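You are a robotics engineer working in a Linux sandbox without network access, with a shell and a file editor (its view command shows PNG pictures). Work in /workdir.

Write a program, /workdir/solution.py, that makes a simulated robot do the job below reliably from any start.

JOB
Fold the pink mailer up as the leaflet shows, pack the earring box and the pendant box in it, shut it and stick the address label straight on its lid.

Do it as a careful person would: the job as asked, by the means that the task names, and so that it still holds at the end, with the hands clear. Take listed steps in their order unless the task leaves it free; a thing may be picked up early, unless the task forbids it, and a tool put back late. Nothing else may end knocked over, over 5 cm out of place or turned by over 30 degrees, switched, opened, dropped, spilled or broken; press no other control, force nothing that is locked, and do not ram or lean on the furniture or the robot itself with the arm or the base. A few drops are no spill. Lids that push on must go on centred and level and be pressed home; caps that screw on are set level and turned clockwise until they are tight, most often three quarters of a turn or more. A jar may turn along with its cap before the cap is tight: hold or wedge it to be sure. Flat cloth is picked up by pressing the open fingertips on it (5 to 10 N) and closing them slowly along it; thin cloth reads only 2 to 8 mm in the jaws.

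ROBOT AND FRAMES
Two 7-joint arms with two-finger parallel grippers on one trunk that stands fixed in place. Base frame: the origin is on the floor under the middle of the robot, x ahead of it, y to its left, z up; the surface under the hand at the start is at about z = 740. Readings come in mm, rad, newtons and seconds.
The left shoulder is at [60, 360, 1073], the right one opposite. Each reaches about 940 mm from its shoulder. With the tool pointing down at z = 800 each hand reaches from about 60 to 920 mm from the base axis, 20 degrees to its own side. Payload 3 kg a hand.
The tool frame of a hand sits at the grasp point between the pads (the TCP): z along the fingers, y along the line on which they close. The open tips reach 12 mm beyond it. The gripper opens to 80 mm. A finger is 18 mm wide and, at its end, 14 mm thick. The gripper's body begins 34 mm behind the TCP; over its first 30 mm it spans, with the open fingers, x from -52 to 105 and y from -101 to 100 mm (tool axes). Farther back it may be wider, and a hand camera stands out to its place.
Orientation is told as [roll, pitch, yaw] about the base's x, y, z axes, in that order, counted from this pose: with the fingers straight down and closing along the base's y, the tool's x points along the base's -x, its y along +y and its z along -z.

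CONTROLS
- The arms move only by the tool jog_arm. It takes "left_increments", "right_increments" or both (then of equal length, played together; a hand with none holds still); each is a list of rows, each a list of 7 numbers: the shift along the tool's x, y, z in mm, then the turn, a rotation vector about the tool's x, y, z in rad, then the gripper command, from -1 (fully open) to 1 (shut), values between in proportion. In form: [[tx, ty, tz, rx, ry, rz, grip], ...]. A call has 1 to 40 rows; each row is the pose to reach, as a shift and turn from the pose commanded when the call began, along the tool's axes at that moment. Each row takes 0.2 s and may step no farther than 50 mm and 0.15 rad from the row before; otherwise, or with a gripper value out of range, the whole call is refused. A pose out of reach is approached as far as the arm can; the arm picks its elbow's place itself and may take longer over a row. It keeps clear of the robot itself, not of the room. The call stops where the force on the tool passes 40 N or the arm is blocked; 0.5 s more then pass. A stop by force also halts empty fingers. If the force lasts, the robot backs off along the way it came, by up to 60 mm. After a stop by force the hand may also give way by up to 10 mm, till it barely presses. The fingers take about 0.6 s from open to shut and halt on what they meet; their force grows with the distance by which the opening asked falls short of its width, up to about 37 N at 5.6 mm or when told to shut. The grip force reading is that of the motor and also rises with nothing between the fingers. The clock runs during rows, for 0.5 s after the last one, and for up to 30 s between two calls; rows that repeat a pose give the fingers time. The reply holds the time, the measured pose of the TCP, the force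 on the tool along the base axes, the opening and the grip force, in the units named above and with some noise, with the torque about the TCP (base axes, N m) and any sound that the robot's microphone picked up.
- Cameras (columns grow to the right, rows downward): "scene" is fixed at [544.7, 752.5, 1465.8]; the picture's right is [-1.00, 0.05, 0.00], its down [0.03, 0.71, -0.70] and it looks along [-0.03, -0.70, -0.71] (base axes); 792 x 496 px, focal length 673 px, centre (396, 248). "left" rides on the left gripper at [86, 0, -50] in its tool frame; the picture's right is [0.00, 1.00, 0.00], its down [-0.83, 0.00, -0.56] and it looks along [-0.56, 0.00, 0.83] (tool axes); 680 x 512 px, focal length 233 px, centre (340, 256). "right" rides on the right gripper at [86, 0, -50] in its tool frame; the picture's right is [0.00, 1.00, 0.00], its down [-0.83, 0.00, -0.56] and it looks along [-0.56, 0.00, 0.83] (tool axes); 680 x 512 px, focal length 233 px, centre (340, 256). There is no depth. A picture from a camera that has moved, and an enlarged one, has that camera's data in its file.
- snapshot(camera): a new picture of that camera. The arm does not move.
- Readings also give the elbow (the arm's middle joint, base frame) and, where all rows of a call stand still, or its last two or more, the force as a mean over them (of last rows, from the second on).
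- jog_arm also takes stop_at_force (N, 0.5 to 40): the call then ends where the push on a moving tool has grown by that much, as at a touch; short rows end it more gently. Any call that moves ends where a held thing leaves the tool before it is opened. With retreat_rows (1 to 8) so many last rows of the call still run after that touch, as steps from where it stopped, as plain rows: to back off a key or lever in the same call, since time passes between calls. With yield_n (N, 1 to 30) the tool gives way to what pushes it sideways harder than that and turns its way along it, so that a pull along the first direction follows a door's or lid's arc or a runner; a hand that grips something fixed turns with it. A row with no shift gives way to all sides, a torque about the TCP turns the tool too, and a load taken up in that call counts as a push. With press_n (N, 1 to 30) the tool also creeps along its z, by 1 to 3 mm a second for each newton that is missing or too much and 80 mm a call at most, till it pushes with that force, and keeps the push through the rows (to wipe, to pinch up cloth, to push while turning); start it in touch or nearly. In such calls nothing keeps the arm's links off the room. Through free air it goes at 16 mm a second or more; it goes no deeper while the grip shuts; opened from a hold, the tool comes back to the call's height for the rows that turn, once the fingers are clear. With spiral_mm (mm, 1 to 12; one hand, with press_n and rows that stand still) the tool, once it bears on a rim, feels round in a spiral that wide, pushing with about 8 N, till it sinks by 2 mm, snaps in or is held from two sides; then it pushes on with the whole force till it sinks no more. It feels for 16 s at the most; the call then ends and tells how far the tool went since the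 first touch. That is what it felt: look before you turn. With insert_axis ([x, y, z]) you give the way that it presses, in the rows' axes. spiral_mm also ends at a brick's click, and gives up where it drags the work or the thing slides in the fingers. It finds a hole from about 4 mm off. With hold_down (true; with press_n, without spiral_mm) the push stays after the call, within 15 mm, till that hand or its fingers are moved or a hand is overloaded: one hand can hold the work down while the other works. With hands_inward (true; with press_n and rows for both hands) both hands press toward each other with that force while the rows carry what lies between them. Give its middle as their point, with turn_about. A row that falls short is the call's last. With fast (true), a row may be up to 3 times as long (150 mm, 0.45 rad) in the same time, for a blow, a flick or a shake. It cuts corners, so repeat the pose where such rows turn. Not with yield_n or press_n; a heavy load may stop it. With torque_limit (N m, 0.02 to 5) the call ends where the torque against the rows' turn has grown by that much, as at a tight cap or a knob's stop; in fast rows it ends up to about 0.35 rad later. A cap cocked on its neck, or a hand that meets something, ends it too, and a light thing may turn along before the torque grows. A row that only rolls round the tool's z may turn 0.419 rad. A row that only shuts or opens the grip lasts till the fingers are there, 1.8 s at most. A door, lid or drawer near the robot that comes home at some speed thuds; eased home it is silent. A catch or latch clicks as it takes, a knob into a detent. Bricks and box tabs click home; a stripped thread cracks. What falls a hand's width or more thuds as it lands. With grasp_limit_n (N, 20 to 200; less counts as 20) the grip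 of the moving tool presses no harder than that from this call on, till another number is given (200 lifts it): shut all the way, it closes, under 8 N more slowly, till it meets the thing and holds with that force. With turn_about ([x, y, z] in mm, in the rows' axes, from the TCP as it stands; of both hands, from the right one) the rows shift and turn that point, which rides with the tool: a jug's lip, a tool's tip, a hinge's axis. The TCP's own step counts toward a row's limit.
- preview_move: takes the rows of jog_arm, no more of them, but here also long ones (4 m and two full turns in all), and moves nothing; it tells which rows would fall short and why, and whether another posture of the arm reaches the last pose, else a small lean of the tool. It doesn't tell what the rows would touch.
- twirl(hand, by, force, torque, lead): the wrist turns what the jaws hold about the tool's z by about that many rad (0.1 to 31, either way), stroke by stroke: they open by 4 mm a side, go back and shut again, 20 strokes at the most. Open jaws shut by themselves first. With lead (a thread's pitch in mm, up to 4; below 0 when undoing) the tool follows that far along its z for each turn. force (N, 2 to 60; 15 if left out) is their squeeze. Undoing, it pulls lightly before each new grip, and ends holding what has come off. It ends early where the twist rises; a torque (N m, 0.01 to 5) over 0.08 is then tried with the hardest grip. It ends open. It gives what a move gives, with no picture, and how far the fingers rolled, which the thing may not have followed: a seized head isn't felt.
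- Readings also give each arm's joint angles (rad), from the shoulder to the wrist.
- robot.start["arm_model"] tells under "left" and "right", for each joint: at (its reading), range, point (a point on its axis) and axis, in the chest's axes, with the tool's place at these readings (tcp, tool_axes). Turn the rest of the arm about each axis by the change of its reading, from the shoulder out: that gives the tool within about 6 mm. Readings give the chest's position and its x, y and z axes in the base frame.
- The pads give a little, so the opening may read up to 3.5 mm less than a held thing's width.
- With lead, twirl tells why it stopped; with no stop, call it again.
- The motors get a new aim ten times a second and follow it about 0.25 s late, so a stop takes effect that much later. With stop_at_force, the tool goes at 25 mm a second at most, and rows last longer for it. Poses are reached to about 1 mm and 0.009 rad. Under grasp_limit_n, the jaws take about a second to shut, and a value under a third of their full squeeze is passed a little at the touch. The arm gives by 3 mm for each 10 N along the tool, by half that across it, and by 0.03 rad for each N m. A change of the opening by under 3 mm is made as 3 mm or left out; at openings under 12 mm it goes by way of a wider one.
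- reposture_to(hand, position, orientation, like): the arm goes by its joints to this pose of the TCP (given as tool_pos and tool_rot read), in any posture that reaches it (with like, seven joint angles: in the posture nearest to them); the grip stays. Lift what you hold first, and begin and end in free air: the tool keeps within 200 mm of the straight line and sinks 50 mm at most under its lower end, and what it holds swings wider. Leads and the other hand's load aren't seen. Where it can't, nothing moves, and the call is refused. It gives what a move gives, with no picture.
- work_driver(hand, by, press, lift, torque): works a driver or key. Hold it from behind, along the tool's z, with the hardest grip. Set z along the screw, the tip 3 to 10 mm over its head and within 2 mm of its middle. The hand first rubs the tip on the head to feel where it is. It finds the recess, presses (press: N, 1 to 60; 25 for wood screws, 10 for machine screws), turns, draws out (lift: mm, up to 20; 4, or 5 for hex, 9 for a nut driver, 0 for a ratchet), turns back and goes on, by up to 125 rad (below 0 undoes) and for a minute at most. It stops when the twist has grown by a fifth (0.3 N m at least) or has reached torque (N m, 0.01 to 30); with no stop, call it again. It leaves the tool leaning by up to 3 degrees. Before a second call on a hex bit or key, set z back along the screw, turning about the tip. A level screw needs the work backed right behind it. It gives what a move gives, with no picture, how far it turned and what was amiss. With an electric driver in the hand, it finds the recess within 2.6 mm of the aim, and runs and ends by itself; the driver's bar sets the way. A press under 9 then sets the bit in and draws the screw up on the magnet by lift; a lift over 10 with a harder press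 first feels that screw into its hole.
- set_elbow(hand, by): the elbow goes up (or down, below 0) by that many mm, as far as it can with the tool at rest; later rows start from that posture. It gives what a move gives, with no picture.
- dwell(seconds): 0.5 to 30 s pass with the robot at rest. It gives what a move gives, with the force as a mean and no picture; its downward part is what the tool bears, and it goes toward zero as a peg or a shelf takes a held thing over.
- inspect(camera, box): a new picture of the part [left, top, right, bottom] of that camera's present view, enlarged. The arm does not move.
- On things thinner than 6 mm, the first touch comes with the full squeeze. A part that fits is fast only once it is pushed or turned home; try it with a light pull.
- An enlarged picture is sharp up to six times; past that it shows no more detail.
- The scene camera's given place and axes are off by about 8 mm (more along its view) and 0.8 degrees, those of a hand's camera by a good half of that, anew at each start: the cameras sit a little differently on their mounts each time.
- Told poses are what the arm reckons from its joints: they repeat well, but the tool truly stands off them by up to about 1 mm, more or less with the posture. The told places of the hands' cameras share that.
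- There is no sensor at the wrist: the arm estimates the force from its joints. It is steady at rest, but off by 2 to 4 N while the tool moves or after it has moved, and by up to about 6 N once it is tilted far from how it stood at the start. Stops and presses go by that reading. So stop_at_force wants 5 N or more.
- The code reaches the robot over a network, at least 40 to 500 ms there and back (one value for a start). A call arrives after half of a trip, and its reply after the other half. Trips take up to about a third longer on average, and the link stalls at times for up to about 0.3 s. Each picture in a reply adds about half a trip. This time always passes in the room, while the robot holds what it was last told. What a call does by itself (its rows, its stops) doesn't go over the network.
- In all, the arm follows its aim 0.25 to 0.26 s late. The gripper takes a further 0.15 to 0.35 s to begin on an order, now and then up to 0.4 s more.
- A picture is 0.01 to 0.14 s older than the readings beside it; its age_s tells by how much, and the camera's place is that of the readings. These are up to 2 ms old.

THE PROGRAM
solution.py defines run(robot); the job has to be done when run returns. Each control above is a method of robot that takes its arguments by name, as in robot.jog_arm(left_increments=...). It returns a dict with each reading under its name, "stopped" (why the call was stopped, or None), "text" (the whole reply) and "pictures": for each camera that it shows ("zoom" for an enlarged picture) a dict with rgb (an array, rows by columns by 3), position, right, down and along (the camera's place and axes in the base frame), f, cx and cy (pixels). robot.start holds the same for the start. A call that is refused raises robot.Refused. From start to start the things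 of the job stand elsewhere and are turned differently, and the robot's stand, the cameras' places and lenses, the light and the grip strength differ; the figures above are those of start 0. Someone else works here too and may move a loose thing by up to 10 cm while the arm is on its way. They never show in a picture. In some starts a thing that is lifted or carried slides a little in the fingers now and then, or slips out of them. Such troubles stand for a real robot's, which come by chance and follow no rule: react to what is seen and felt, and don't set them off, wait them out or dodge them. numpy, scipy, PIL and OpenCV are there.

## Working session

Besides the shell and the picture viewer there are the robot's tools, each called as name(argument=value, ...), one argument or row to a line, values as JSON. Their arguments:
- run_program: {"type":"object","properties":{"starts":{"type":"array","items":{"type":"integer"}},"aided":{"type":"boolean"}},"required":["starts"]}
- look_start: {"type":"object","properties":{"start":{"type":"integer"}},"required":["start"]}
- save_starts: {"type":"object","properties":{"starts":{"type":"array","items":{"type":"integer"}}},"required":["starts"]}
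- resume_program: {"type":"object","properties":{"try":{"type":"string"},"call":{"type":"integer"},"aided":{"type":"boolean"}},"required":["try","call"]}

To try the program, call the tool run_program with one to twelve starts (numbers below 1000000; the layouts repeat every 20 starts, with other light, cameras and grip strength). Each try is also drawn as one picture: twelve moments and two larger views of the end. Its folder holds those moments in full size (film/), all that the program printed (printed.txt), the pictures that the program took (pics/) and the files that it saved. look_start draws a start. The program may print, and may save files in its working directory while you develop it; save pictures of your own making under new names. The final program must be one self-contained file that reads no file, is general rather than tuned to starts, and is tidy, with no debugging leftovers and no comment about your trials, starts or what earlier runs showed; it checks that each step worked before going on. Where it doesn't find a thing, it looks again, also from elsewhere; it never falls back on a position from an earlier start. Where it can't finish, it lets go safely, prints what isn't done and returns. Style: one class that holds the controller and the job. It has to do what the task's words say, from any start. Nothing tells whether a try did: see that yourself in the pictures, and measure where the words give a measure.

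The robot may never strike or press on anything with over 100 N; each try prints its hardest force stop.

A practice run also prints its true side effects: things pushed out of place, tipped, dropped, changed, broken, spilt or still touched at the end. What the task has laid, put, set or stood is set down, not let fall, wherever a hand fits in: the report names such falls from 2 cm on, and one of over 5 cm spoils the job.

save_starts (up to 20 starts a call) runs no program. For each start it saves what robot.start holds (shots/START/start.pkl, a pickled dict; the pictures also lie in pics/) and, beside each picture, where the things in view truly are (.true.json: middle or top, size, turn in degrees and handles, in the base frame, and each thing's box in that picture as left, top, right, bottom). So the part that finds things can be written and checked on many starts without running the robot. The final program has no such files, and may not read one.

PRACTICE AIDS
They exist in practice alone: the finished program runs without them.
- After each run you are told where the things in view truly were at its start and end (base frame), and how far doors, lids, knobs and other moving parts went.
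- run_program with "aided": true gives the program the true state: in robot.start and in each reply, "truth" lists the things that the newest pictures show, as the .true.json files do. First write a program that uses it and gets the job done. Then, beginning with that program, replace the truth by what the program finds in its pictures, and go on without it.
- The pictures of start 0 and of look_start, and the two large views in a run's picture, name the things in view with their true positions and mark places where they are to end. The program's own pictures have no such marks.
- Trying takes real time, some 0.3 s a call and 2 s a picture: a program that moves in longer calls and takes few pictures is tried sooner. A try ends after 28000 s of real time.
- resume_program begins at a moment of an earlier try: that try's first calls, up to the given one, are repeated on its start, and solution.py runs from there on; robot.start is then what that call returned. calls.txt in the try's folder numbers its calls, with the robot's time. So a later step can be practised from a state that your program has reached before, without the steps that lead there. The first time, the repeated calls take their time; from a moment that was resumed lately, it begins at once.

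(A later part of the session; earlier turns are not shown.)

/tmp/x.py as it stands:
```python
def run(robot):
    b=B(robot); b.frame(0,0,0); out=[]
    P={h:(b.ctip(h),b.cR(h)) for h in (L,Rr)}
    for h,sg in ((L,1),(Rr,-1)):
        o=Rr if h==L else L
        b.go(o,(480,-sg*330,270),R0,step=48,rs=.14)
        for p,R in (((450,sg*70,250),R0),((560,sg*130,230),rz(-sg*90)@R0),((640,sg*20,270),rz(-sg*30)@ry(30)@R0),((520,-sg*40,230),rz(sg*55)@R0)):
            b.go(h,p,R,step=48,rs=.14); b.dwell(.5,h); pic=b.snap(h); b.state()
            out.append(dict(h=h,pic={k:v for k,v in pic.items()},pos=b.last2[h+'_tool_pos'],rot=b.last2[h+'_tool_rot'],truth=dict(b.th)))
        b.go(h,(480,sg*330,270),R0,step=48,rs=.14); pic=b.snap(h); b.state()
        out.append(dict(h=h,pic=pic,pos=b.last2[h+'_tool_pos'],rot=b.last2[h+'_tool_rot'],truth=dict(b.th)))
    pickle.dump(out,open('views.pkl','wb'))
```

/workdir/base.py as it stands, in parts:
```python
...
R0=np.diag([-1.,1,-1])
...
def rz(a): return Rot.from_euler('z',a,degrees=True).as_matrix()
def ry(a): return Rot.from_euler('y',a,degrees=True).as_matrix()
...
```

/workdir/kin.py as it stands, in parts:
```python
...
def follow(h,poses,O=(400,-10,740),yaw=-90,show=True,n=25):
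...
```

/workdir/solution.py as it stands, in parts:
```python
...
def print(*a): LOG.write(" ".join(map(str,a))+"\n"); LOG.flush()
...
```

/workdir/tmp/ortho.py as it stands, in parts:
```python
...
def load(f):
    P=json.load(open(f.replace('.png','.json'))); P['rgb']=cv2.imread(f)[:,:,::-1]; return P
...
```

```bash
cd /workdir && cat geo.py && cat kin.py && cat tmp/x_label.py && sed -n '/^def run0/,$p' runs/043_start17/solution.py && sed -n '/^def run0/,$p' runs/044_start17/solution.py && sed -n '/^def run0/,$p' runs/045_start17/solution.py && sed -n '/^def run0/,$p' runs/047_start17/solution.py && sed -n '/^def run0/,$p' runs/048_start17/solution.py
```

```text
from kin import *
# hand boxes in tool axes from the TIP: (x0,x1,y0,y1,depth0,depth1)
def hand(gap):
    g=gap/2
    return dict(body=(-21,21,-101,101,46,117),black=(-52,-20,-18,18,56,94),cam=(78,114,-14,14,62,98),brk=(20,80,-14,14,72,110),wrist=(-48,48,-48,48,124,260),
      f1=(-9,9,g,g+14,0,20),f2=(-9,9,-g-14,-g,0,20),k1=(-10,10,g,g+26,28,46),k2=(-10,10,-g-26,-g,28,46))
def sdf(P,pose,bx):
    t,R=pose; q=(P-t)@R; q=q*[1,1,-1]; c=V(bx[0]+bx[1],bx[2]+bx[3],bx[4]+bx[5])/2; e=V(bx[1]-bx[0],bx[3]-bx[2],bx[5]-bx[4])/2
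    d=np.abs(q-c)-e
    if bx[4]==124: d=np.c_[np.hypot(q[:,0],q[:,1])-50,d[:,2]]
    return np.linalg.norm(np.maximum(d,0),axis=1)+np.minimum(d.max(1),0)
def surf(pose,bx,st=6):
    t,R=pose; ax=[np.linspace(bx[2*i],bx[2*i+1],int((bx[2*i+1]-bx[2*i])/st)+2) for i in range(3)]
    q=np.stack(np.meshgrid(*ax,indexing='ij'),-1); m=np.zeros(q.shape[:3],bool); m[[0,-1]]=m[:,[0,-1]]=m[:,:,[0,-1]]=True
    q=q[m]
    if bx[4]==124: q[:,:2]*=(50/np.maximum(50,np.hypot(q[:,0],q[:,1])))[:,None]
    return t+(q*[1,1,-1])@R.T
def fill(poly,st=4):
    p=np.array(poly,float); e=np.concatenate([np.linspace(a,b,int(np.linalg.norm(b-a)/2)+2) for a,b in zip(p,np.roll(p,-1,0))])
    g=np.stack(np.meshgrid(np.arange(p[:,0].min(),p[:,0].max(),st),np.arange(p[:,1].min(),p[:,1].max(),st)),-1).reshape(-1,2)
    g=g[[cv2.pointPolygonTest(p.astype('f'),tuple(map(float,x)),False)>0 for x in g]]
    return np.c_[np.r_[e,g],np.zeros(len(e)+len(g))]
mir=lambda P:[(-x,y) for x,y in P]
rect=lambda a,b,c,d:[(a,c),(b,c),(b,d),(a,d)]
flp=lambda P:[(x,-y) for x,y in P]
EAR=[(80,58),(130,58),(130,100),(105,112.5),(80,115)]; WING=[(73,120),(90,124),(105,136),(125,166),(125,199),(73,218)]
PAN=dict(base=(None,None,None,rect(-83,83,-54.4,54.4)),fw=('base',(0,-54.4),(-1,0),rect(-80,80,-116,-54.4)),bw=('base',(0,54.4),(1,0),rect(-80,80,54.4,116)),
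  l=('bw',(0,116),(1,0),rect(-73,73,116,221)),tf=('l',(0,221),(1,0),[(-68,221),(68,221),(68,258),(50,275),(-50,275),(-68,258)]))
for k,sg,f in(('r',1,lambda P:P),('l',-1,mir)):
    ax=(0,-sg)
    PAN[k+'fe']=('fw',(80*sg,0),ax,f(flp(EAR))); PAN[k+'be']=('bw',(80*sg,0),ax,f(EAR)); PAN[k+'lw']=('l',(73*sg,0),ax,f(WING))
    PAN[k+'ow']=('base',(83*sg,0),ax,f(rect(83,144,-56,56))); PAN[k+'wt']=(k+'ow',(144*sg,0),ax,f(rect(144,150.7,-52,52)))
    PAN[k+'iw']=(k+'wt',(150.7*sg,0),ax,f([(150.7,-52),(210.2,-49),(210.2,49),(150.7,52)]))
PTS={k:fill(v[3]) for k,v in PAN.items()}
def tf(k,A):
    par,c,ax,_=PAN[k]
    if par is None: return np.eye(3),V(0,0,1.5)
    R,p=tf(par,A); Q=rod(V(*ax,0),np.radians(A.get(k,0))); c=V(*c,0)
    return R@Q,p+R@(c-Q@c)
def card(A): return {k:PTS[k]@tf(k,A)[0].T+tf(k,A)[1] for k in PAN}
def clear(pose,gap,A,other=None,ogap=3,skip=(),top=4):
    C=card(A); out=[]
    for n,bx in hand(gap).items():
        for k,P in C.items():
            if n[0]=='f' and k in skip or n[0]=='k' and k in skip and False: continue
            out.append((sdf(P,pose,bx).min()-1.5,n,k))
        S=surf(pose,bx)
        if n[0]!='f': out.append((S[:,2].min(),n,'table'))
        if other is not None:
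            for m,ob in hand(ogap).items(): out.append((sdf(S,other,ob).min(),n,'other '+m))
    out=[o for o in sorted(out) if not(o[1][0]=='k' and o[2] in skip and o[0]>-1.6)]
    return out[:top]
def fmt(c): return ' '.join(f'{n}-{k}:{d:.0f}' for d,n,k in c)
import pickle,numpy as np
from scipy.spatial.transform import Rotation as Rot
RESUME=None
exec(open('/workdir/base.py').read().replace('LOG=open("log.txt","w")','').replace('def print(','def print_('))
AM=pickle.load(open('/workdir/shots/17/start.pkl','rb'))['arm_model']; CH=V(0,0,1073)
def rod(a,t):
    K=np.array([[0,-a[2],a[1]],[a[2],0,-a[0]],[-a[1],a[0],0]]); return np.eye(3)+np.sin(t)*K+(1-np.cos(t))*K@K
def fk(h,q):
    m=AM[h]; R=np.eye(3); p=np.zeros(3); A=[];P=[]
    for i in range(7):
        a=V(*m['axis'][i]); a/=np.linalg.norm(a); c=V(*m['point'][i])
        A.append(R@a); P.append(R@c+p+CH); Q=rod(a,q[i]-m['at'][i]); p=R@(c-Q@c)+p; R=R@Q
    return R@V(*m['tcp'])+p+CH,R@np.array(m['tool_axes']).T,np.array(A),np.array(P)
def ik(h,p,R,q,n=40,center=.3):
    rg=np.array(AM[h]['range']); q=q.copy()
    for k in range(n):
        x,Q,A,P=fk(h,q); e=np.r_[(p-x)/300,Rot.from_matrix(R@Q.T).as_rotvec()]
        J=np.r_[np.cross(A,x-P).T/300,A.T]; Ji=J.T@np.linalg.inv(J@J.T+1e-4*np.eye(6))
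        g=np.exp(-(q-rg[:,0])/.25)-np.exp(-(rg[:,1]-q)/.25)
        dq=Ji@e+(np.eye(7)-Ji@J)@g*center*(k<n-5)
        q=np.clip(q+dq*min(1,.3/max(1e-9,np.abs(dq).max())),rg[:,0],rg[:,1])
    return q,np.linalg.norm(e),np.minimum(q-rg[:,0],rg[:,1]-q)
def follow(h,poses,O=(400,-10,740),yaw=-90,show=True,n=25):
    M=rz(yaw); q=V(*AM[h]['at']); x,Q,_,_=fk(h,q); out=[]
    for j,(t,R) in enumerate(poses):
        R=M@R; p=V(*O)+M@V(*t)-12*R[:,2]
        a,b=split(h,Q),split(h,R); m=int(np.linalg.norm(b-a)/.3)+1
        for k in range(1,m+1): q,e,mg=ik(h,x+(p-x)*k/m,join(a+(b-a)*k/m),q,n)
        x,Q=p,R; out.append(mg.min() if e<.01 else -e)
        if show: print(j,q.round(2),'err %.3f margin %.2f j%d'%(e,mg.min(),mg.argmin()+1),'yaw %.0f'%np.degrees(b[3]))
    return out
np.set_printoptions(precision=2)
def run(robot):
    b=B(robot); D=tool((0,0),(0,-1)); h=Rr
    P=V(519,10,815)
    def show(t):
        zoom(b,h,P,70); b.state(); x=b.th.get('address label'); print(t,b.M.T@(V(*x['centre'])-b.O),x['yaw'],x['tilt'],x['foot_top_z'])
    R=tool((0,26),(0,1))
    b.path(L,[((-150,130,170),R),((21,60,130),R),((21,23,74),R)],grip=1); b.go(L,(21,23,62.5),step=1.5,tag='press'); show('press')
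    t=b.ctip(h); b.path(h,[(t+V(0,3.2,3.8),None)]*3,grip=G(16),tag='open'); show('open')
    for k in range(4):
        b.go(h,b.ctip(h)+V(-2,-7,0),step=1.5,tag='pull'); show('pull')
    b.go(h,b.ctip(h)+V(-10,-20,15),step=5); b.go(h,(0,-120,200)); show('free')
    b.go(h,(250,0,260),D)
    b.go(L,(21,23,80),step=5); R=tool((0,0),(0,1))
    for v in (12,-4,-18,-31):
        b.go(L,(21,v,80),R); b.go(L,(21,v,66),step=5); b.go(L,(21,v,58),step=1.5,tag='dab'); b.go(L,(21,v,80),step=8); zoom(b,L,P,70); b.state(); x=b.th.get('address label'); print(b.M.T@(V(*x['centre'])-b.O),x['yaw'],x['tilt'],x['foot_top_z'])
    b.go(L,(21,-40,200)); zoom(b,L,P,110); b.go(L,(-250,0,260),D); zoom(b,'scene',P,110); b.log(L)
def run0(robot):
    b=B(robot); D=tool((0,0),(0,-1))
    ep=lambda a,e,out=0: earpose(a,e,out,th=32,r0=36,w0=42)
    b.path(Rr,[ep(90,48)]*2,grip=G(30)); b.path(Rr,[ep(90,48,60)],step=10); b.go(Rr,(190,-20,150),D,grip=-1); retrue(b,Rr); b.log(Rr,'let go')
    b.go(L,(-79.7,-38,100),rx(15)@D,grip=G(30)); b.go(L,(-79.7,-46,68)); b.go(L,(-79.7,-38,38),step=8); b.path(L,[(b.ctip(L),None)]*2,grip=1,tag='pinch')
    b.go(L,(-79.7,-38,35.5),step=1,tag='press'); retrue(b,Rr); b.log(L)
    R=rx(20)@D
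    def ear(e,out=0):
        Hh,w,rr=earf(1,1,90,e); n=V(sind(e),cosd(e),0)
        return Hh+w*38+rr*40+n*(1.5+out+9*abs(R[:,0]@n)+7*abs(R[:,1]@n))+V(47,0,0),R
    e0=b.ang['rbe']
    p,_=ear(e0,6); b.go(Rr,p+V(25,-20,50),R); b.go(Rr,p+V(20,0,0)); b.go(Rr,p,step=5)
    for e1 in (105,125,145):
        b.path(Rr,[ear(e) for e in np.arange(70,e1+1,5)],tag='ear'); b.snap(Rr); b.dwell(6)
        b.path(Rr,[ear(e) for e in np.arange(e1,59,-10)]); b.snap(Rr); b.log(Rr,'free')
    b.go(Rr,b.ctip(Rr)+V(30,-10,60)); b.snap('scene')

def run(robot):
    try: run0(robot)
    except Abort: pass
def run0(robot):
    b=B(robot); D=tool((0,0),(0,-1)); h=Rr
    b.go(Rr,(260,-40,150),D)
    p,R=b.ctip(L),b.cR(L)
    slide(b,L,[(p+V(0,0,2.5),R)]*16,460,80,-105,tag='carry'); b.go(L,p,ry(1)@R,step=1); retrue(b,Rr); b.log(L)
    pt=lift(b,h,(147.3,0),(1,0),63,(0,-1),66,hi=80,relief=3,split=7); b.dwell(4,h)
    b.go(h,b.ctip(h)+V(45,0,10),step=8); up(b,h,90); b.snap(h); b.log(h)
    kw=dict(v=-5,fwd=0)
    p,R,g=rollpose(1,0,28,50,ds=8,**kw)
    b.go(h,p+V(0,0,70),R,grip=g); b.go(h,p); b.go(h,rollpose(1,0,28,50,**kw)[0],step=2,tag='touch')
    K=[(0,28,50),(20,35,60),(45,45,70),(70,55,70),(90,65,70),(90,90,70),(90,110,60),(90,130,45),(90,150,30),(90,165,20)]
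    for i in range(len(K)-1):
        b.path(h,rollpath(1,K[i:i+2],**kw),tag=str(K[i+1])); b.snap(h); b.log(h)
    b.path(h,[((77,-5,29),None,G(15)),((79,-5,29),None,G(11)),((79.7,-5,29),None,1),((79.7,-5,29),None,1)],tag='squeeze'); b.snap(h); b.log(h)
    b.path(h,[(b.ctip(h),None)]*3,grip=G(30),tag='open'); up(b,h,150); b.snap(h); b.log(h); b.snap('scene')

def run(robot):
    try: run0(robot)
    except Abort: pass
def run0(robot):
    b=B(robot); D=tool((0,0),(0,-1)); h=Rr
    b.go(h,(78.5,-5,29),D,grip=G(16),step=2); b.snap(h); b.log(h)
    for z in (22,17):
        b.go(h,(79,-5,z),step=1.5,tag='down'); b.snap(h); b.log(h)
    b.path(h,[(b.ctip(h),None)]*3,grip=1,tag='squeeze'); b.snap(h); b.log(h)
    b.path(h,[(b.ctip(h),None)]*3,grip=G(30),tag='open'); up(b,h,150); b.snap(h); b.log(h)
    b.path(L,[(b.ctip(L),None)]*3,grip=G(30),tag='open'); up(b,L,150); b.go(L,(-250,0,200),D); b.go(h,(0,100,260),rx(-34)@D); b.snap(h); b.log(h); b.snap('scene')

def run(robot):
    try: run0(robot)
    except Abort: pass
def run0(robot):
    b=B(robot); D=tool((0,0),(0,-1)); h=Rr
    b.snap(L); b.state()
    st_pack(b,'pendant box',25,4); st_pack(b,'earring box',-24,4); retrue(b,L)
    b.go(L,(-260,0,230)); b.path(L,[corner(70)],grip=G(30)); b.path(L,[corner()],step=10); b.path(L,[corner()]*2,grip=1,tag='corner')
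    p,R=tuckpose(0)
    b.path(Rr,[((260,60,260),R),(p+V(0,15,50),R),(p+V(0,12,0),R)],grip=1); b.path(Rr,[tuckpose(0)],step=3)
    for A in (range(4,61,4),range(64,133,4)):
        b.path(Rr,[tuckpose(a) for a in A],tag='tuck'); b.snap(Rr); b.log(Rr)
    b.snap('scene'); b.dwell(6); b.path(Rr,[tuckpose(a) for a in range(126,50,-8)]); b.go(Rr,(200,60,260)); b.snap(Rr); b.log(Rr,'free')
    p,R=wingpose(1,0)
    b.path(Rr,[(p+V(40,20,50),R),(p+V(0,12,0),R)]); b.path(Rr,[wingpose(1,0)],step=3)
    for A in (range(5,91,5),range(95,161,5)):
        b.path(Rr,[wingpose(1,a) for a in A],tag='wing'); b.snap(Rr); b.snap(L); b.log(Rr)
    b.snap('scene'); b.dwell(6); b.path(Rr,[wingpose(1,a) for a in range(150,70,-10)]); b.go(Rr,b.ctip(Rr)+V(70,0,60)); b.snap(Rr); b.log(Rr,'free'); b.snap('scene')

def run(robot):
    try: run0(robot)
    except Abort: pass
def run0(robot):
    b=B(robot); D=tool((0,0),(0,-1)); h=Rr
    b.path(Rr,[((200,-30,260),tool((0,0),(1,0))),tpinch(58,out=60)],grip=G(40)); b.path(Rr,[tpinch(58)],step=10); b.path(Rr,[tpinch(58)]*2,grip=1,tag='pinch')
    b.go(Rr,b.ctip(Rr)-V(0,0,1.5),step=1); print(b.last['right_joint angles'])
    b.path(L,[corner()]*2,grip=G(30)); b.path(L,[corner(70)],step=15)
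    st_wing(b,-1); b.snap('scene')
    b.path(Rr,[tpinch(58)]*2,grip=G(40)); b.path(Rr,[tpinch(58,out=50)],step=10)
    b.go(L,(-230,-10,200),ry(-20)@tool((0,0),(-1,0)),grip=-1); retrue(b,L); b.log(L)
    b.go(Rr,(0,0,260),tool((0,0),(1,0)))
    st_shut(b); b.snap('scene')

def run(robot):
    try: run0(robot)
    except Abort: pass
```

```bash
cd /workdir && for r in 041 042 046 049 052; do echo "## $r"; sed -n '/^def run0/,$p' runs/${r}_start17/solution.py | head -40; done; ls shots shots/0 shots/0/pics; ls runs | tail -12
```

```text
## 041
def run0(robot):
    b=B(robot); b.frame(478,-8,-92.5)
    b.go(L,(-250,-60,230),tool((0,0),(0,-1)))
    drag(b,Rr,388,-10,-90,speed=3); retrue(b,Rr); b.log(Rr)
    st_front(b)
    st_fear(b,1); st_hold(b,1); st_bear(b,1,140); up(b,L)
    st_fear(b,-1); st_hold(b,-1); st_bear(b,-1); st_curl(b,-1); K,kw=st_hook(b,-1); st_unhook(b,-1,K,kw)
    st_raise(b); retrue(b,L); st_push(b)
    b.go(L,(-79,-8,28),tool((0,0),(0,-1)),grip=G(14),step=2); b.snap(L); b.log(L)
    for z in (22,17):
        b.go(L,(-79,-8,z),step=1,tag='down'); 
    b.path(L,[(b.ctip(L),None)]*3,grip=1,tag='squeeze'); b.snap(L); b.snap(Rr); b.log(L)
    b.path(L,[(b.ctip(L),None)]*3,grip=G(30),tag='open'); up(b,L,150); b.snap(L); b.snap('scene'); b.log(L)

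def run(robot):
    try: run0(robot)
    except Abort: pass
## 042
def run0(robot):
    b=B(robot)
    st_bear(b,-1); st_curl(b,-1); K,kw=st_hook(b,-1); st_unhook(b,-1,K,kw)
    st_raise(b); retrue(b,L); st_push(b)
    b.go(L,(-79,-8,28),tool((0,0),(0,-1)),grip=G(14),step=2); b.snap(L); b.log(L)
    for z in (22,17):
        b.go(L,(-79,-8,z),step=1,tag='down'); 
    b.path(L,[(b.ctip(L),None)]*3,grip=1,tag='squeeze'); b.snap(L); b.snap(Rr); b.log(L)
    b.path(L,[(b.ctip(L),None)]*3,grip=G(30),tag='open'); up(b,L,150); b.snap(L); b.snap('scene'); b.log(L)

def run(robot):
    try: run0(robot)
    except Abort: pass
## 046
def run0(robot):
    b=B(robot); D=tool((0,0),(0,-1)); h=Rr
    b.go(Rr,(280,-40,200),D)
    p,R=b.ctip(L),b.cR(L)
    slide(b,L,[(p+V(0,0,2.5),R)]*12,520,30,-90,tag='carry'); b.go(L,p,step=1)
    b.path(L,[(b.ctip(L),None)]*3,grip=G(30),tag='open'); up(b,L,150); b.go(L,(-250,0,200),D); b.snap(L); b.state(); retrue(b,Rr); b.log(L)
    st_pack(b,'pendant box',25,4); st_pack(b,'earring box',-24,4); b.go(L,(-250,0,200),D); b.snap('scene'); b.log(L)

def run(robot):
    try: run0(robot)
    except Abort: pass
## 049
def run0(robot):
    b=B(robot); D=tool((0,0),(0,-1)); h=Rr
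    b.go(Rr,(0,-35,90),grip=1); b.go(Rr,(0,-35,67),step=8); b.go(Rr,(0,-35,57),step=1,tag='press'); up(b,Rr,200); b.snap(Rr); b.log(Rr)
    b.go(Rr,(250,0,260),D); b.go(L,(-200,0,250),D)
    b.snap('scene'); b.state(); t=b.th['address label']; b.frame(t['centre'][0],t['centre'][1],t['yaw']); P=V(*t['centre'])
    p,R=lab(40,-50,(-8,-24,82),70)
    b.go(Rr,p+V(0,0,60),R,grip=G(40)); b.go(Rr,p+V(0,-25,-20)); zoom(b,Rr,P,90); print(b.last['right_joint angles'])
    b.go(Rr,p+V(0,0,-8)); b.go(Rr,lab(40,-50,(-8,-24,82))[0],step=8,tag='in'); zoom(b,Rr,P,70); zoom(b,'scene',P,90)
    b.path(Rr,[(b.ctip(Rr),None)]*2,grip=1,tag='pinch'); zoom(b,Rr,P,70); zoom(b,'scene',P,90); print(b.th['address label'])
    for k in range(4):
        b.go(Rr,b.ctip(Rr)+V(0,2,14),step=2,tag='peel'); zoom(b,Rr,P,70); zoom(b,'scene',P,90);  b.state(); print(b.th['address label'])

def run(robot):
    try: run0(robot)
    except Abort: pass
## 052
def run0(robot):
    b=B(robot); D=tool((0,0),(0,-1)); h=Rr
    P=V(519,10,815)
    R=lab(40,-50,(0,0,0))[1]
    def show(t):
        zoom(b,L,P,80); zoom(b,h,P,70); b.state(); x=b.th.get('address label'); print(t,b.M.T@(V(*x['centre'])-b.O),x['yaw'],x['tilt'],x['foot_top_z'])
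    b.go(L,(-190,70,110))
    b.go(h,(13,-7,110),step=3); show('touch')
    b.path(h,[((13,v,z),None) for v,z in ((-13,102),(-18,93),(-21,85),(-22.5,79.5))],step=2,tag='lay'); show('laid')
    b.dwell(2); b.path(h,[(b.ctip(h)+V(0,1.9,2.3),None)]*3,grip=G(6)); b.path(h,[(b.ctip(h)+V(0,3.2,3.8),None)]*3,grip=G(16),tag='open'); show('open')
    for k in range(3):
        b.go(h,b.ctip(h)+V(0,-9,0),step=1.5,tag='pull'); show('pull')

def run(robot):
    try: run0(robot)
    except Abort: pass
shots:
0
1
10
11
12
13
14
15
16
17
18
19
2
3
4
5
6
7
8
9

shots/0:
pics
start.pkl

shots/0/pics:
000_left.json
000_left.png
000_left.true.json
000_right.json
000_right.png
000_right.true.json
000_scene.json
000_scene.png
000_scene.true.json
048_start17
049_start17
050_start17
051_start17
052_start17
053_start17
054_start0
054_start10
054_start12
054_start17
054_start3
054_start6
```

```bash
cd /workdir && sed -i 's/b\.last2\[/b.last[/g' /tmp/x.py && ./mk && python -c "import ast;ast.parse(open('solution.py').read())" && cat shots/0/pics/000_left.true.json | head -c 3000; python -c "
import pickle
d=pickle.load(open('shots/0/start.pkl','rb'))
print(d.keys()); print({k:(v if k!='rgb' else v.shape) for k,v in d['pictures']['left'].items()})"
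```

```text
{"time_s": 0.0, "things": [{"name": "pink mailer", "centre": [499.0, -15.0, 741.0], "size": [166.0, 108.0, 3.0], "yaw": -111.0, "tilt": 0, "foot_top_z": [740.0, 743.0], "box": [15, 108, 174, 231]}, {"name": "earring box", "centre": [484.0, 326.0, 760.0], "size": [48.0, 62.0, 18.0], "yaw": -101.0, "tilt": 0, "foot_top_z": [751.0, 769.0], "box": [339, 139, 388, 199]}, {"name": "pink mailer inside", "top": [503.0, -16.0, 743.0], "size": [122.0, 81.0], "yaw": -111.0}, {"name": "pendant box", "centre": [592.0, 306.0, 760.0], "size": [44.0, 85.0, 18.0], "yaw": -101.0, "tilt": 0, "foot_top_z": [751.0, 769.0], "box": [326, 214, 366, 271]}, {"name": "address label", "centre": [504.0, -295.0, 815.0], "size": [60.0, 80.0, 0.0], "yaw": -115.0, "tilt": 0, "foot_top_z": [814.0, 816.0]}, {"name": "order board", "centre": [543.0, 315.0, 745.0], "size": [120.0, 240.0, 11.0], "yaw": -101.0, "tilt": 0, "foot_top_z": [740.0, 751.0], "box": [302, 103, 422, 279]}, {"name": "label feeder", "centre": [543.0, -313.0, 777.0], "size": [120.0, 118.0, 75.0], "yaw": -115.0, "tilt": 0, "foot_top_z": [740.0, 815.0]}, {"name": "pink mailer right inner wall", "centre": [436.0, -185.0, 741.0], "handles": [[428.0, -205.0, 741.0]], "moves": "turns", "axis": [-0.94, 0.35, 0.0], "pivot": [446.0, -156.0, 741.0], "now": 0.0, "shut_open": [90.0, 0.0]}, {"name": "pink mailer right wall top", "centre": [447.0, -153.0, 741.0], "moves": "turns", "axis": [-0.94, 0.35, 0.0], "pivot": [449.0, -150.0, 741.0], "now": 0.0, "shut_open": [90.0, 0.0]}, {"name": "pink mailer right outer wall", "centre": [459.0, -122.0, 741.0], "moves": "turns", "axis": [-0.94, 0.35, 0.0], "pivot": [470.0, -93.0, 741.0], "now": -0.0, "shut_open": [90.0, 0.0], "box": [0, 101, 44, 194]}, {"name": "pink mailer right back ear", "centre":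 [541.0, -141.0, 741.0], "handles": [[531.0, -157.0, 741.0]], "moves": "turns", "axis": [-0.94, 0.35, 0.0], "pivot": [551.0, -120.0, 741.0], "now": 0.0, "shut_open": [90.0, 0.0], "box": [5, 186, 59, 231]}, {"name": "pink mailer left inner wall", "centre": [563.0, 155.0, 741.0], "handles": [[571.0, 175.0, 741.0]], "moves": "turns", "axis": [0.94, -0.35, 0.0], "pivot": [552.0, 127.0, 741.0], "now": 0.0, "shut_open": [90.0, 0.0], "box": [220, 182, 270, 252]}, {"name": "pink mailer right front ear", "centre": [385.0, -83.0, 741.0], "handles": [[382.0, -101.0, 741.0]], "moves": "turns", "axis": [-0.94, 0.35, 0.0], "pivot": [391.0, -60.0, 741.0], "now": -0.0, "shut_open": [90.0, 0.0], "box": [0, 56, 17, 106]}, {"name": "pink mailer right lid wing", "centre": [623.0, -162.0, 741.0], "handles": [[626.0, -186.0, 741.0]], "moves": "turns", "axis": [-0.94, 0.35, 0.0], "pivot": [629.0, -141.0, 741.0], "now": 0.0, "shut_open": [90.0, 0.0], "box": [35, 233, 80, 279]}, {"name": "pink mailer left wall top", "centre": [551.0, 124.0, 741.0], "moves": "turns", "axis": [0.94, -0.35, 0.0], "pivot": [550.0, 120.0, 741.0], "now": 0.0, "shut_open": [90.0, 0.0], "box": [216, 180, 226, 243]}, {"name": "pink mailer bdict_keys(['stopped', 'text', 'time_s', 'left_tool_pos', 'left_tool_rot', 'left_force', 'left_moment', 'left_finger_gap', 'left_finger_force', 'left_joint angles', 'left_elbow', 'right_tool_pos', 'right_tool_rot', 'right_force', 'right_moment', 'right_finger_gap', 'right_finger_force', 'right_joint angles', 'right_elbow', 'chest position', 'chest axes', 'pictures', 'arm_model'])
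{'position': array([ 407.3,  294.3, 1061.7]), 'right': array([-2.4e-03,  1.0e+00, -2.0e-04]), 'down': array([0.827 , 0.002 , 0.5622]), 'along': array([ 0.5622,  0.0012, -0.827 ]), 'f': 233.2, 'cx': 340.0, 'cy': 256.0, 'age_s': 0.098, 'rgb': (512, 680, 3)}
```

run_program(
  starts=[0],
  aided=true,
)

```text
start 0: the program ran to its end; ended at 15 s after 11 calls; force stops 0; side effects: none; picture: runs/055_start0/film.png
truly, at the start (base frame, mm): pink mailer middle [499.0, -15.0, 741.0], turned -111.0 degrees; earring box middle [484.0, 326.0, 760.0], turned -101.0 degrees; pink mailer inside top [503.0, -16.0, 743.0], turned -111.0 degrees; pendant box middle [592.0, 306.0, 760.0], turned -101.0 degrees; address label middle [504.0, -295.0, 815.0], turned -115.0 degrees; order board middle [543.0, 315.0, 745.0], turned -101.0 degrees; label feeder middle [543.0, -313.0, 777.0], turned -115.0 degrees; pink mailer right inner wall middle [436.0, -185.0, 741.0], turned to 0.0 degrees (shut 90.0, open 0.0); pink mailer right wall top middle [447.0, -153.0, 741.0], turned to 0.0 degrees (shut 90.0, open 0.0); pink mailer right outer wall middle [459.0, -122.0, 741.0], turned to -0.0 degrees (shut 90.0, open 0.0); pink mailer right back ear middle [541.0, -141.0, 741.0], turned to 0.0 degrees (shut 90.0, open 0.0); pink mailer left inner wall middle [563.0, 155.0, 741.0], turned to 0.0 degrees (shut 90.0, open 0.0); pink mailer right front ear middle [385.0, -83.0, 741.0], turned to -0.0 degrees (shut 90.0, open 0.0); pink mailer right lid wing middle [623.0, -162.0, 741.0], turned to 0.0 degrees (shut 90.0, open 0.0); pink mailer left wall top middle [551.0, 124.0, 741.0], turned to 0.0 degrees (shut 90.0, open 0.0); pink mailer back wall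 middle [579.0, -45.0, 741.0], turned to -0.0 degrees (shut 90.0, open 0.0)
truly, at the end (base frame, mm): pink mailer middle [499.0, -15.0, 741.0], turned -111.0 degrees; earring box middle [484.0, 326.0, 760.0], turned -101.0 degrees; pink mailer inside top [503.0, -16.0, 743.0], turned -111.0 degrees; pendant box middle [592.0, 306.0, 760.0], turned -101.0 degrees; address label middle [504.0, -295.0, 815.0], turned -115.0 degrees; label feeder middle [543.0, -313.0, 777.0], turned -115.0 degrees; pink mailer left back ear middle [614.0, 53.0, 741.0], turned to 0.0 degrees (shut 90.0, open 0.0); pink mailer left lid wing middle [690.0, 14.0, 741.0], turned to 0.0 degrees (shut 90.0, open 0.0); pink mailer back wall middle [579.0, -45.0, 741.0], turned to -0.0 degrees (shut 90.0, open 0.0); pink mailer lid middle [656.0, -74.0, 741.0], turned to -0.0 degrees (shut 90.0, open 0.0); pink mailer left outer wall middle [539.0, 92.0, 741.0], turned to -0.0 degrees (shut 90.0, open 0.0); pink mailer left wall top middle [551.0, 124.0, 741.0], turned to 0.0 degrees (shut 90.0, open 0.0); pink mailer tuck flap middle [730.0, -102.0, 741.0], turned to -0.0 degrees (shut 90.0, open 0.0); pink mailer right inner wall middle [436.0, -185.0, 741.0], turned to 0.0 degrees (shut 90.0, open 0.0); pink mailer left inner wall middle [563.0, 155.0, 741.0], turned to 0.0 degrees (shut 90.0, open 0.0); pink mailer right wall top middle [447.0, -153.0, 741.0], turned to 0.0 degrees (shut 90.0, open 0.0)
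truly, parts that move: pink mailer right inner wall turns from 90 (shut) to 0 (open) degrees: 0 at the start, 0 to 0 on the way, 0 at the end; pink mailer right wall top turns from 90 (shut) to 0 (open) degrees: 0 at the start, 0 to 0 on the way, 0 at the end; pink mailer right outer wall turns from 90 (shut) to 0 (open) degrees: -0 at the start, -0 to -0 on the way, -0 at the end; pink mailer right back ear turns from 90 (shut) to 0 (open) degrees: 0 at the start, 0 to 0 on the way, 0 at the end; pink mailer left inner wall turns from 90 (shut) to 0 (open) degrees: 0 at the start, 0 to 0 on the way, 0 at the end; pink mailer right front ear turns from 90 (shut) to 0 (open) degrees: -0 at the start, -0 to -0 on the way, -0 at the end; pink mailer right lid wing turns from 90 (shut) to 0 (open) degrees: 0 at the start, 0 to 0 on the way, 0 at the end; pink mailer left wall top turns from 90 (shut) to 0 (open) degrees: 0 at the start, 0 to 0 on the way, 0 at the end
```

```bash
cd /workdir && ./lg 600; ls runs/055_start0 runs/055_start0/pics
```

```text
/workdir/runs/055_start0/
#1 2 r[ 480. -330. 270.] e[-0.5 -0.2 0. ] F[0 1 1] g80 oF[0 1 0] q0.5 M=499,-15,741,-111,0
#2 4 l[450. 70. 250.] e[-0.3 -0.6 0.3] F[-2 3 0] g80 oF[1 0 1] q0.7 M=499,-15,741,-111,0
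#3 5 dwell l[450. 70. 250.] e[-0.4 -0.4 0.4] F[-2 3 0] g80 oF[1 0 1] q0.7 M=499,-15,741,-111,0
#5 8 l[560. 130. 230.] e[-0.1 0.1 -0.3] F[-2 0 2] g80 oF[0 0 1] q0.9 M=499,-15,741,-111,0
#6 10 dwell l[560. 130. 230.] e[-0.2 -0.1 0. ] F[-2 0 2] g80 oF[0 0 1] q0.9 M=499,-15,741,-111,0
#8 13 l[637.5 22.5 268.6] e[0. 0. 0.] F[-2 2 1] g80 oF[0 0 2] q0.4 M=499,-15,741,-111,0 left hand out of reach, approached as far as the arm can: row 9 (row 9: the arm is stretched; short by 4.0 mm and 0.035 rad)
time_s: 13.0
left_tool_pos: [642.6, 19.6, 1019.1]
left_tool_rot: [-0.016, 0.509, -0.551]
left_force: [-1.5, 1.7, 0.9]
left_moment: [-0.17, -0.11, 0.17]
left_finger_gap: 80.1
left_finger_force: 0.0
left_joint angles: [0.485, 1.058, 0.14, 0.506, -0.105, 2.091, 0.009]
left_elbow: [334.0, 203.0, 1157.0]
left hand out of reach, approached as far as the arm can: row 9 (row 9: the arm is stretched; short by 4.0 mm and 0.035 rad)
right_tool_pos: [480.0, -330.4, 1021.4]
right_tool_rot: [0.002, 0.002, -0.002]
right_force: [-0.4, -0.1, 1.6]
right_moment: [-0.01, 0.01, 0.23]
right_finger_gap: 80.1
right_f
runs/055_start0:
calls.txt
film
film.png
hist.pkl
log.txt
pics
printed.txt
solution.py

runs/055_start0/pics:
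000_left.json
000_left.png
000_right.json
000_right.png
000_scene.json
000_scene.png
004_left.json
004_left.png
008_left.json
008_left.png
011_left.json
011_left.png
012_right.json
012_right.png
013_scene.json
013_scene.png
```

```bash
cd /workdir && sed -i 's/((640,sg\*20,270),rz(-sg\*30)@ry(30)@R0)/((600,sg*40,220),rz(-sg*30)@ry(20)@R0)/' /tmp/x.py && ./mk && cat > /tmp/k.py <<'E'
from kin import *
for h,sg in ((L,1),(Rr,-1)):
    P=[((450,sg*70,250),R0),((560,sg*130,230),rz(-sg*90)@R0),((600,sg*40,220),rz(-sg*30)@ry(20)@R0),((520,-sg*40,230),rz(sg*55)@R0),((480,sg*330,270),R0)]
    print(np.round(follow(h,P,O=(0,0,740),yaw=0,show=False),2))
E
./k
```

```text
[0.67 0.87 1.15 0.44 0.49]
[0.67 0.87 1.16 0.46 0.49]
```

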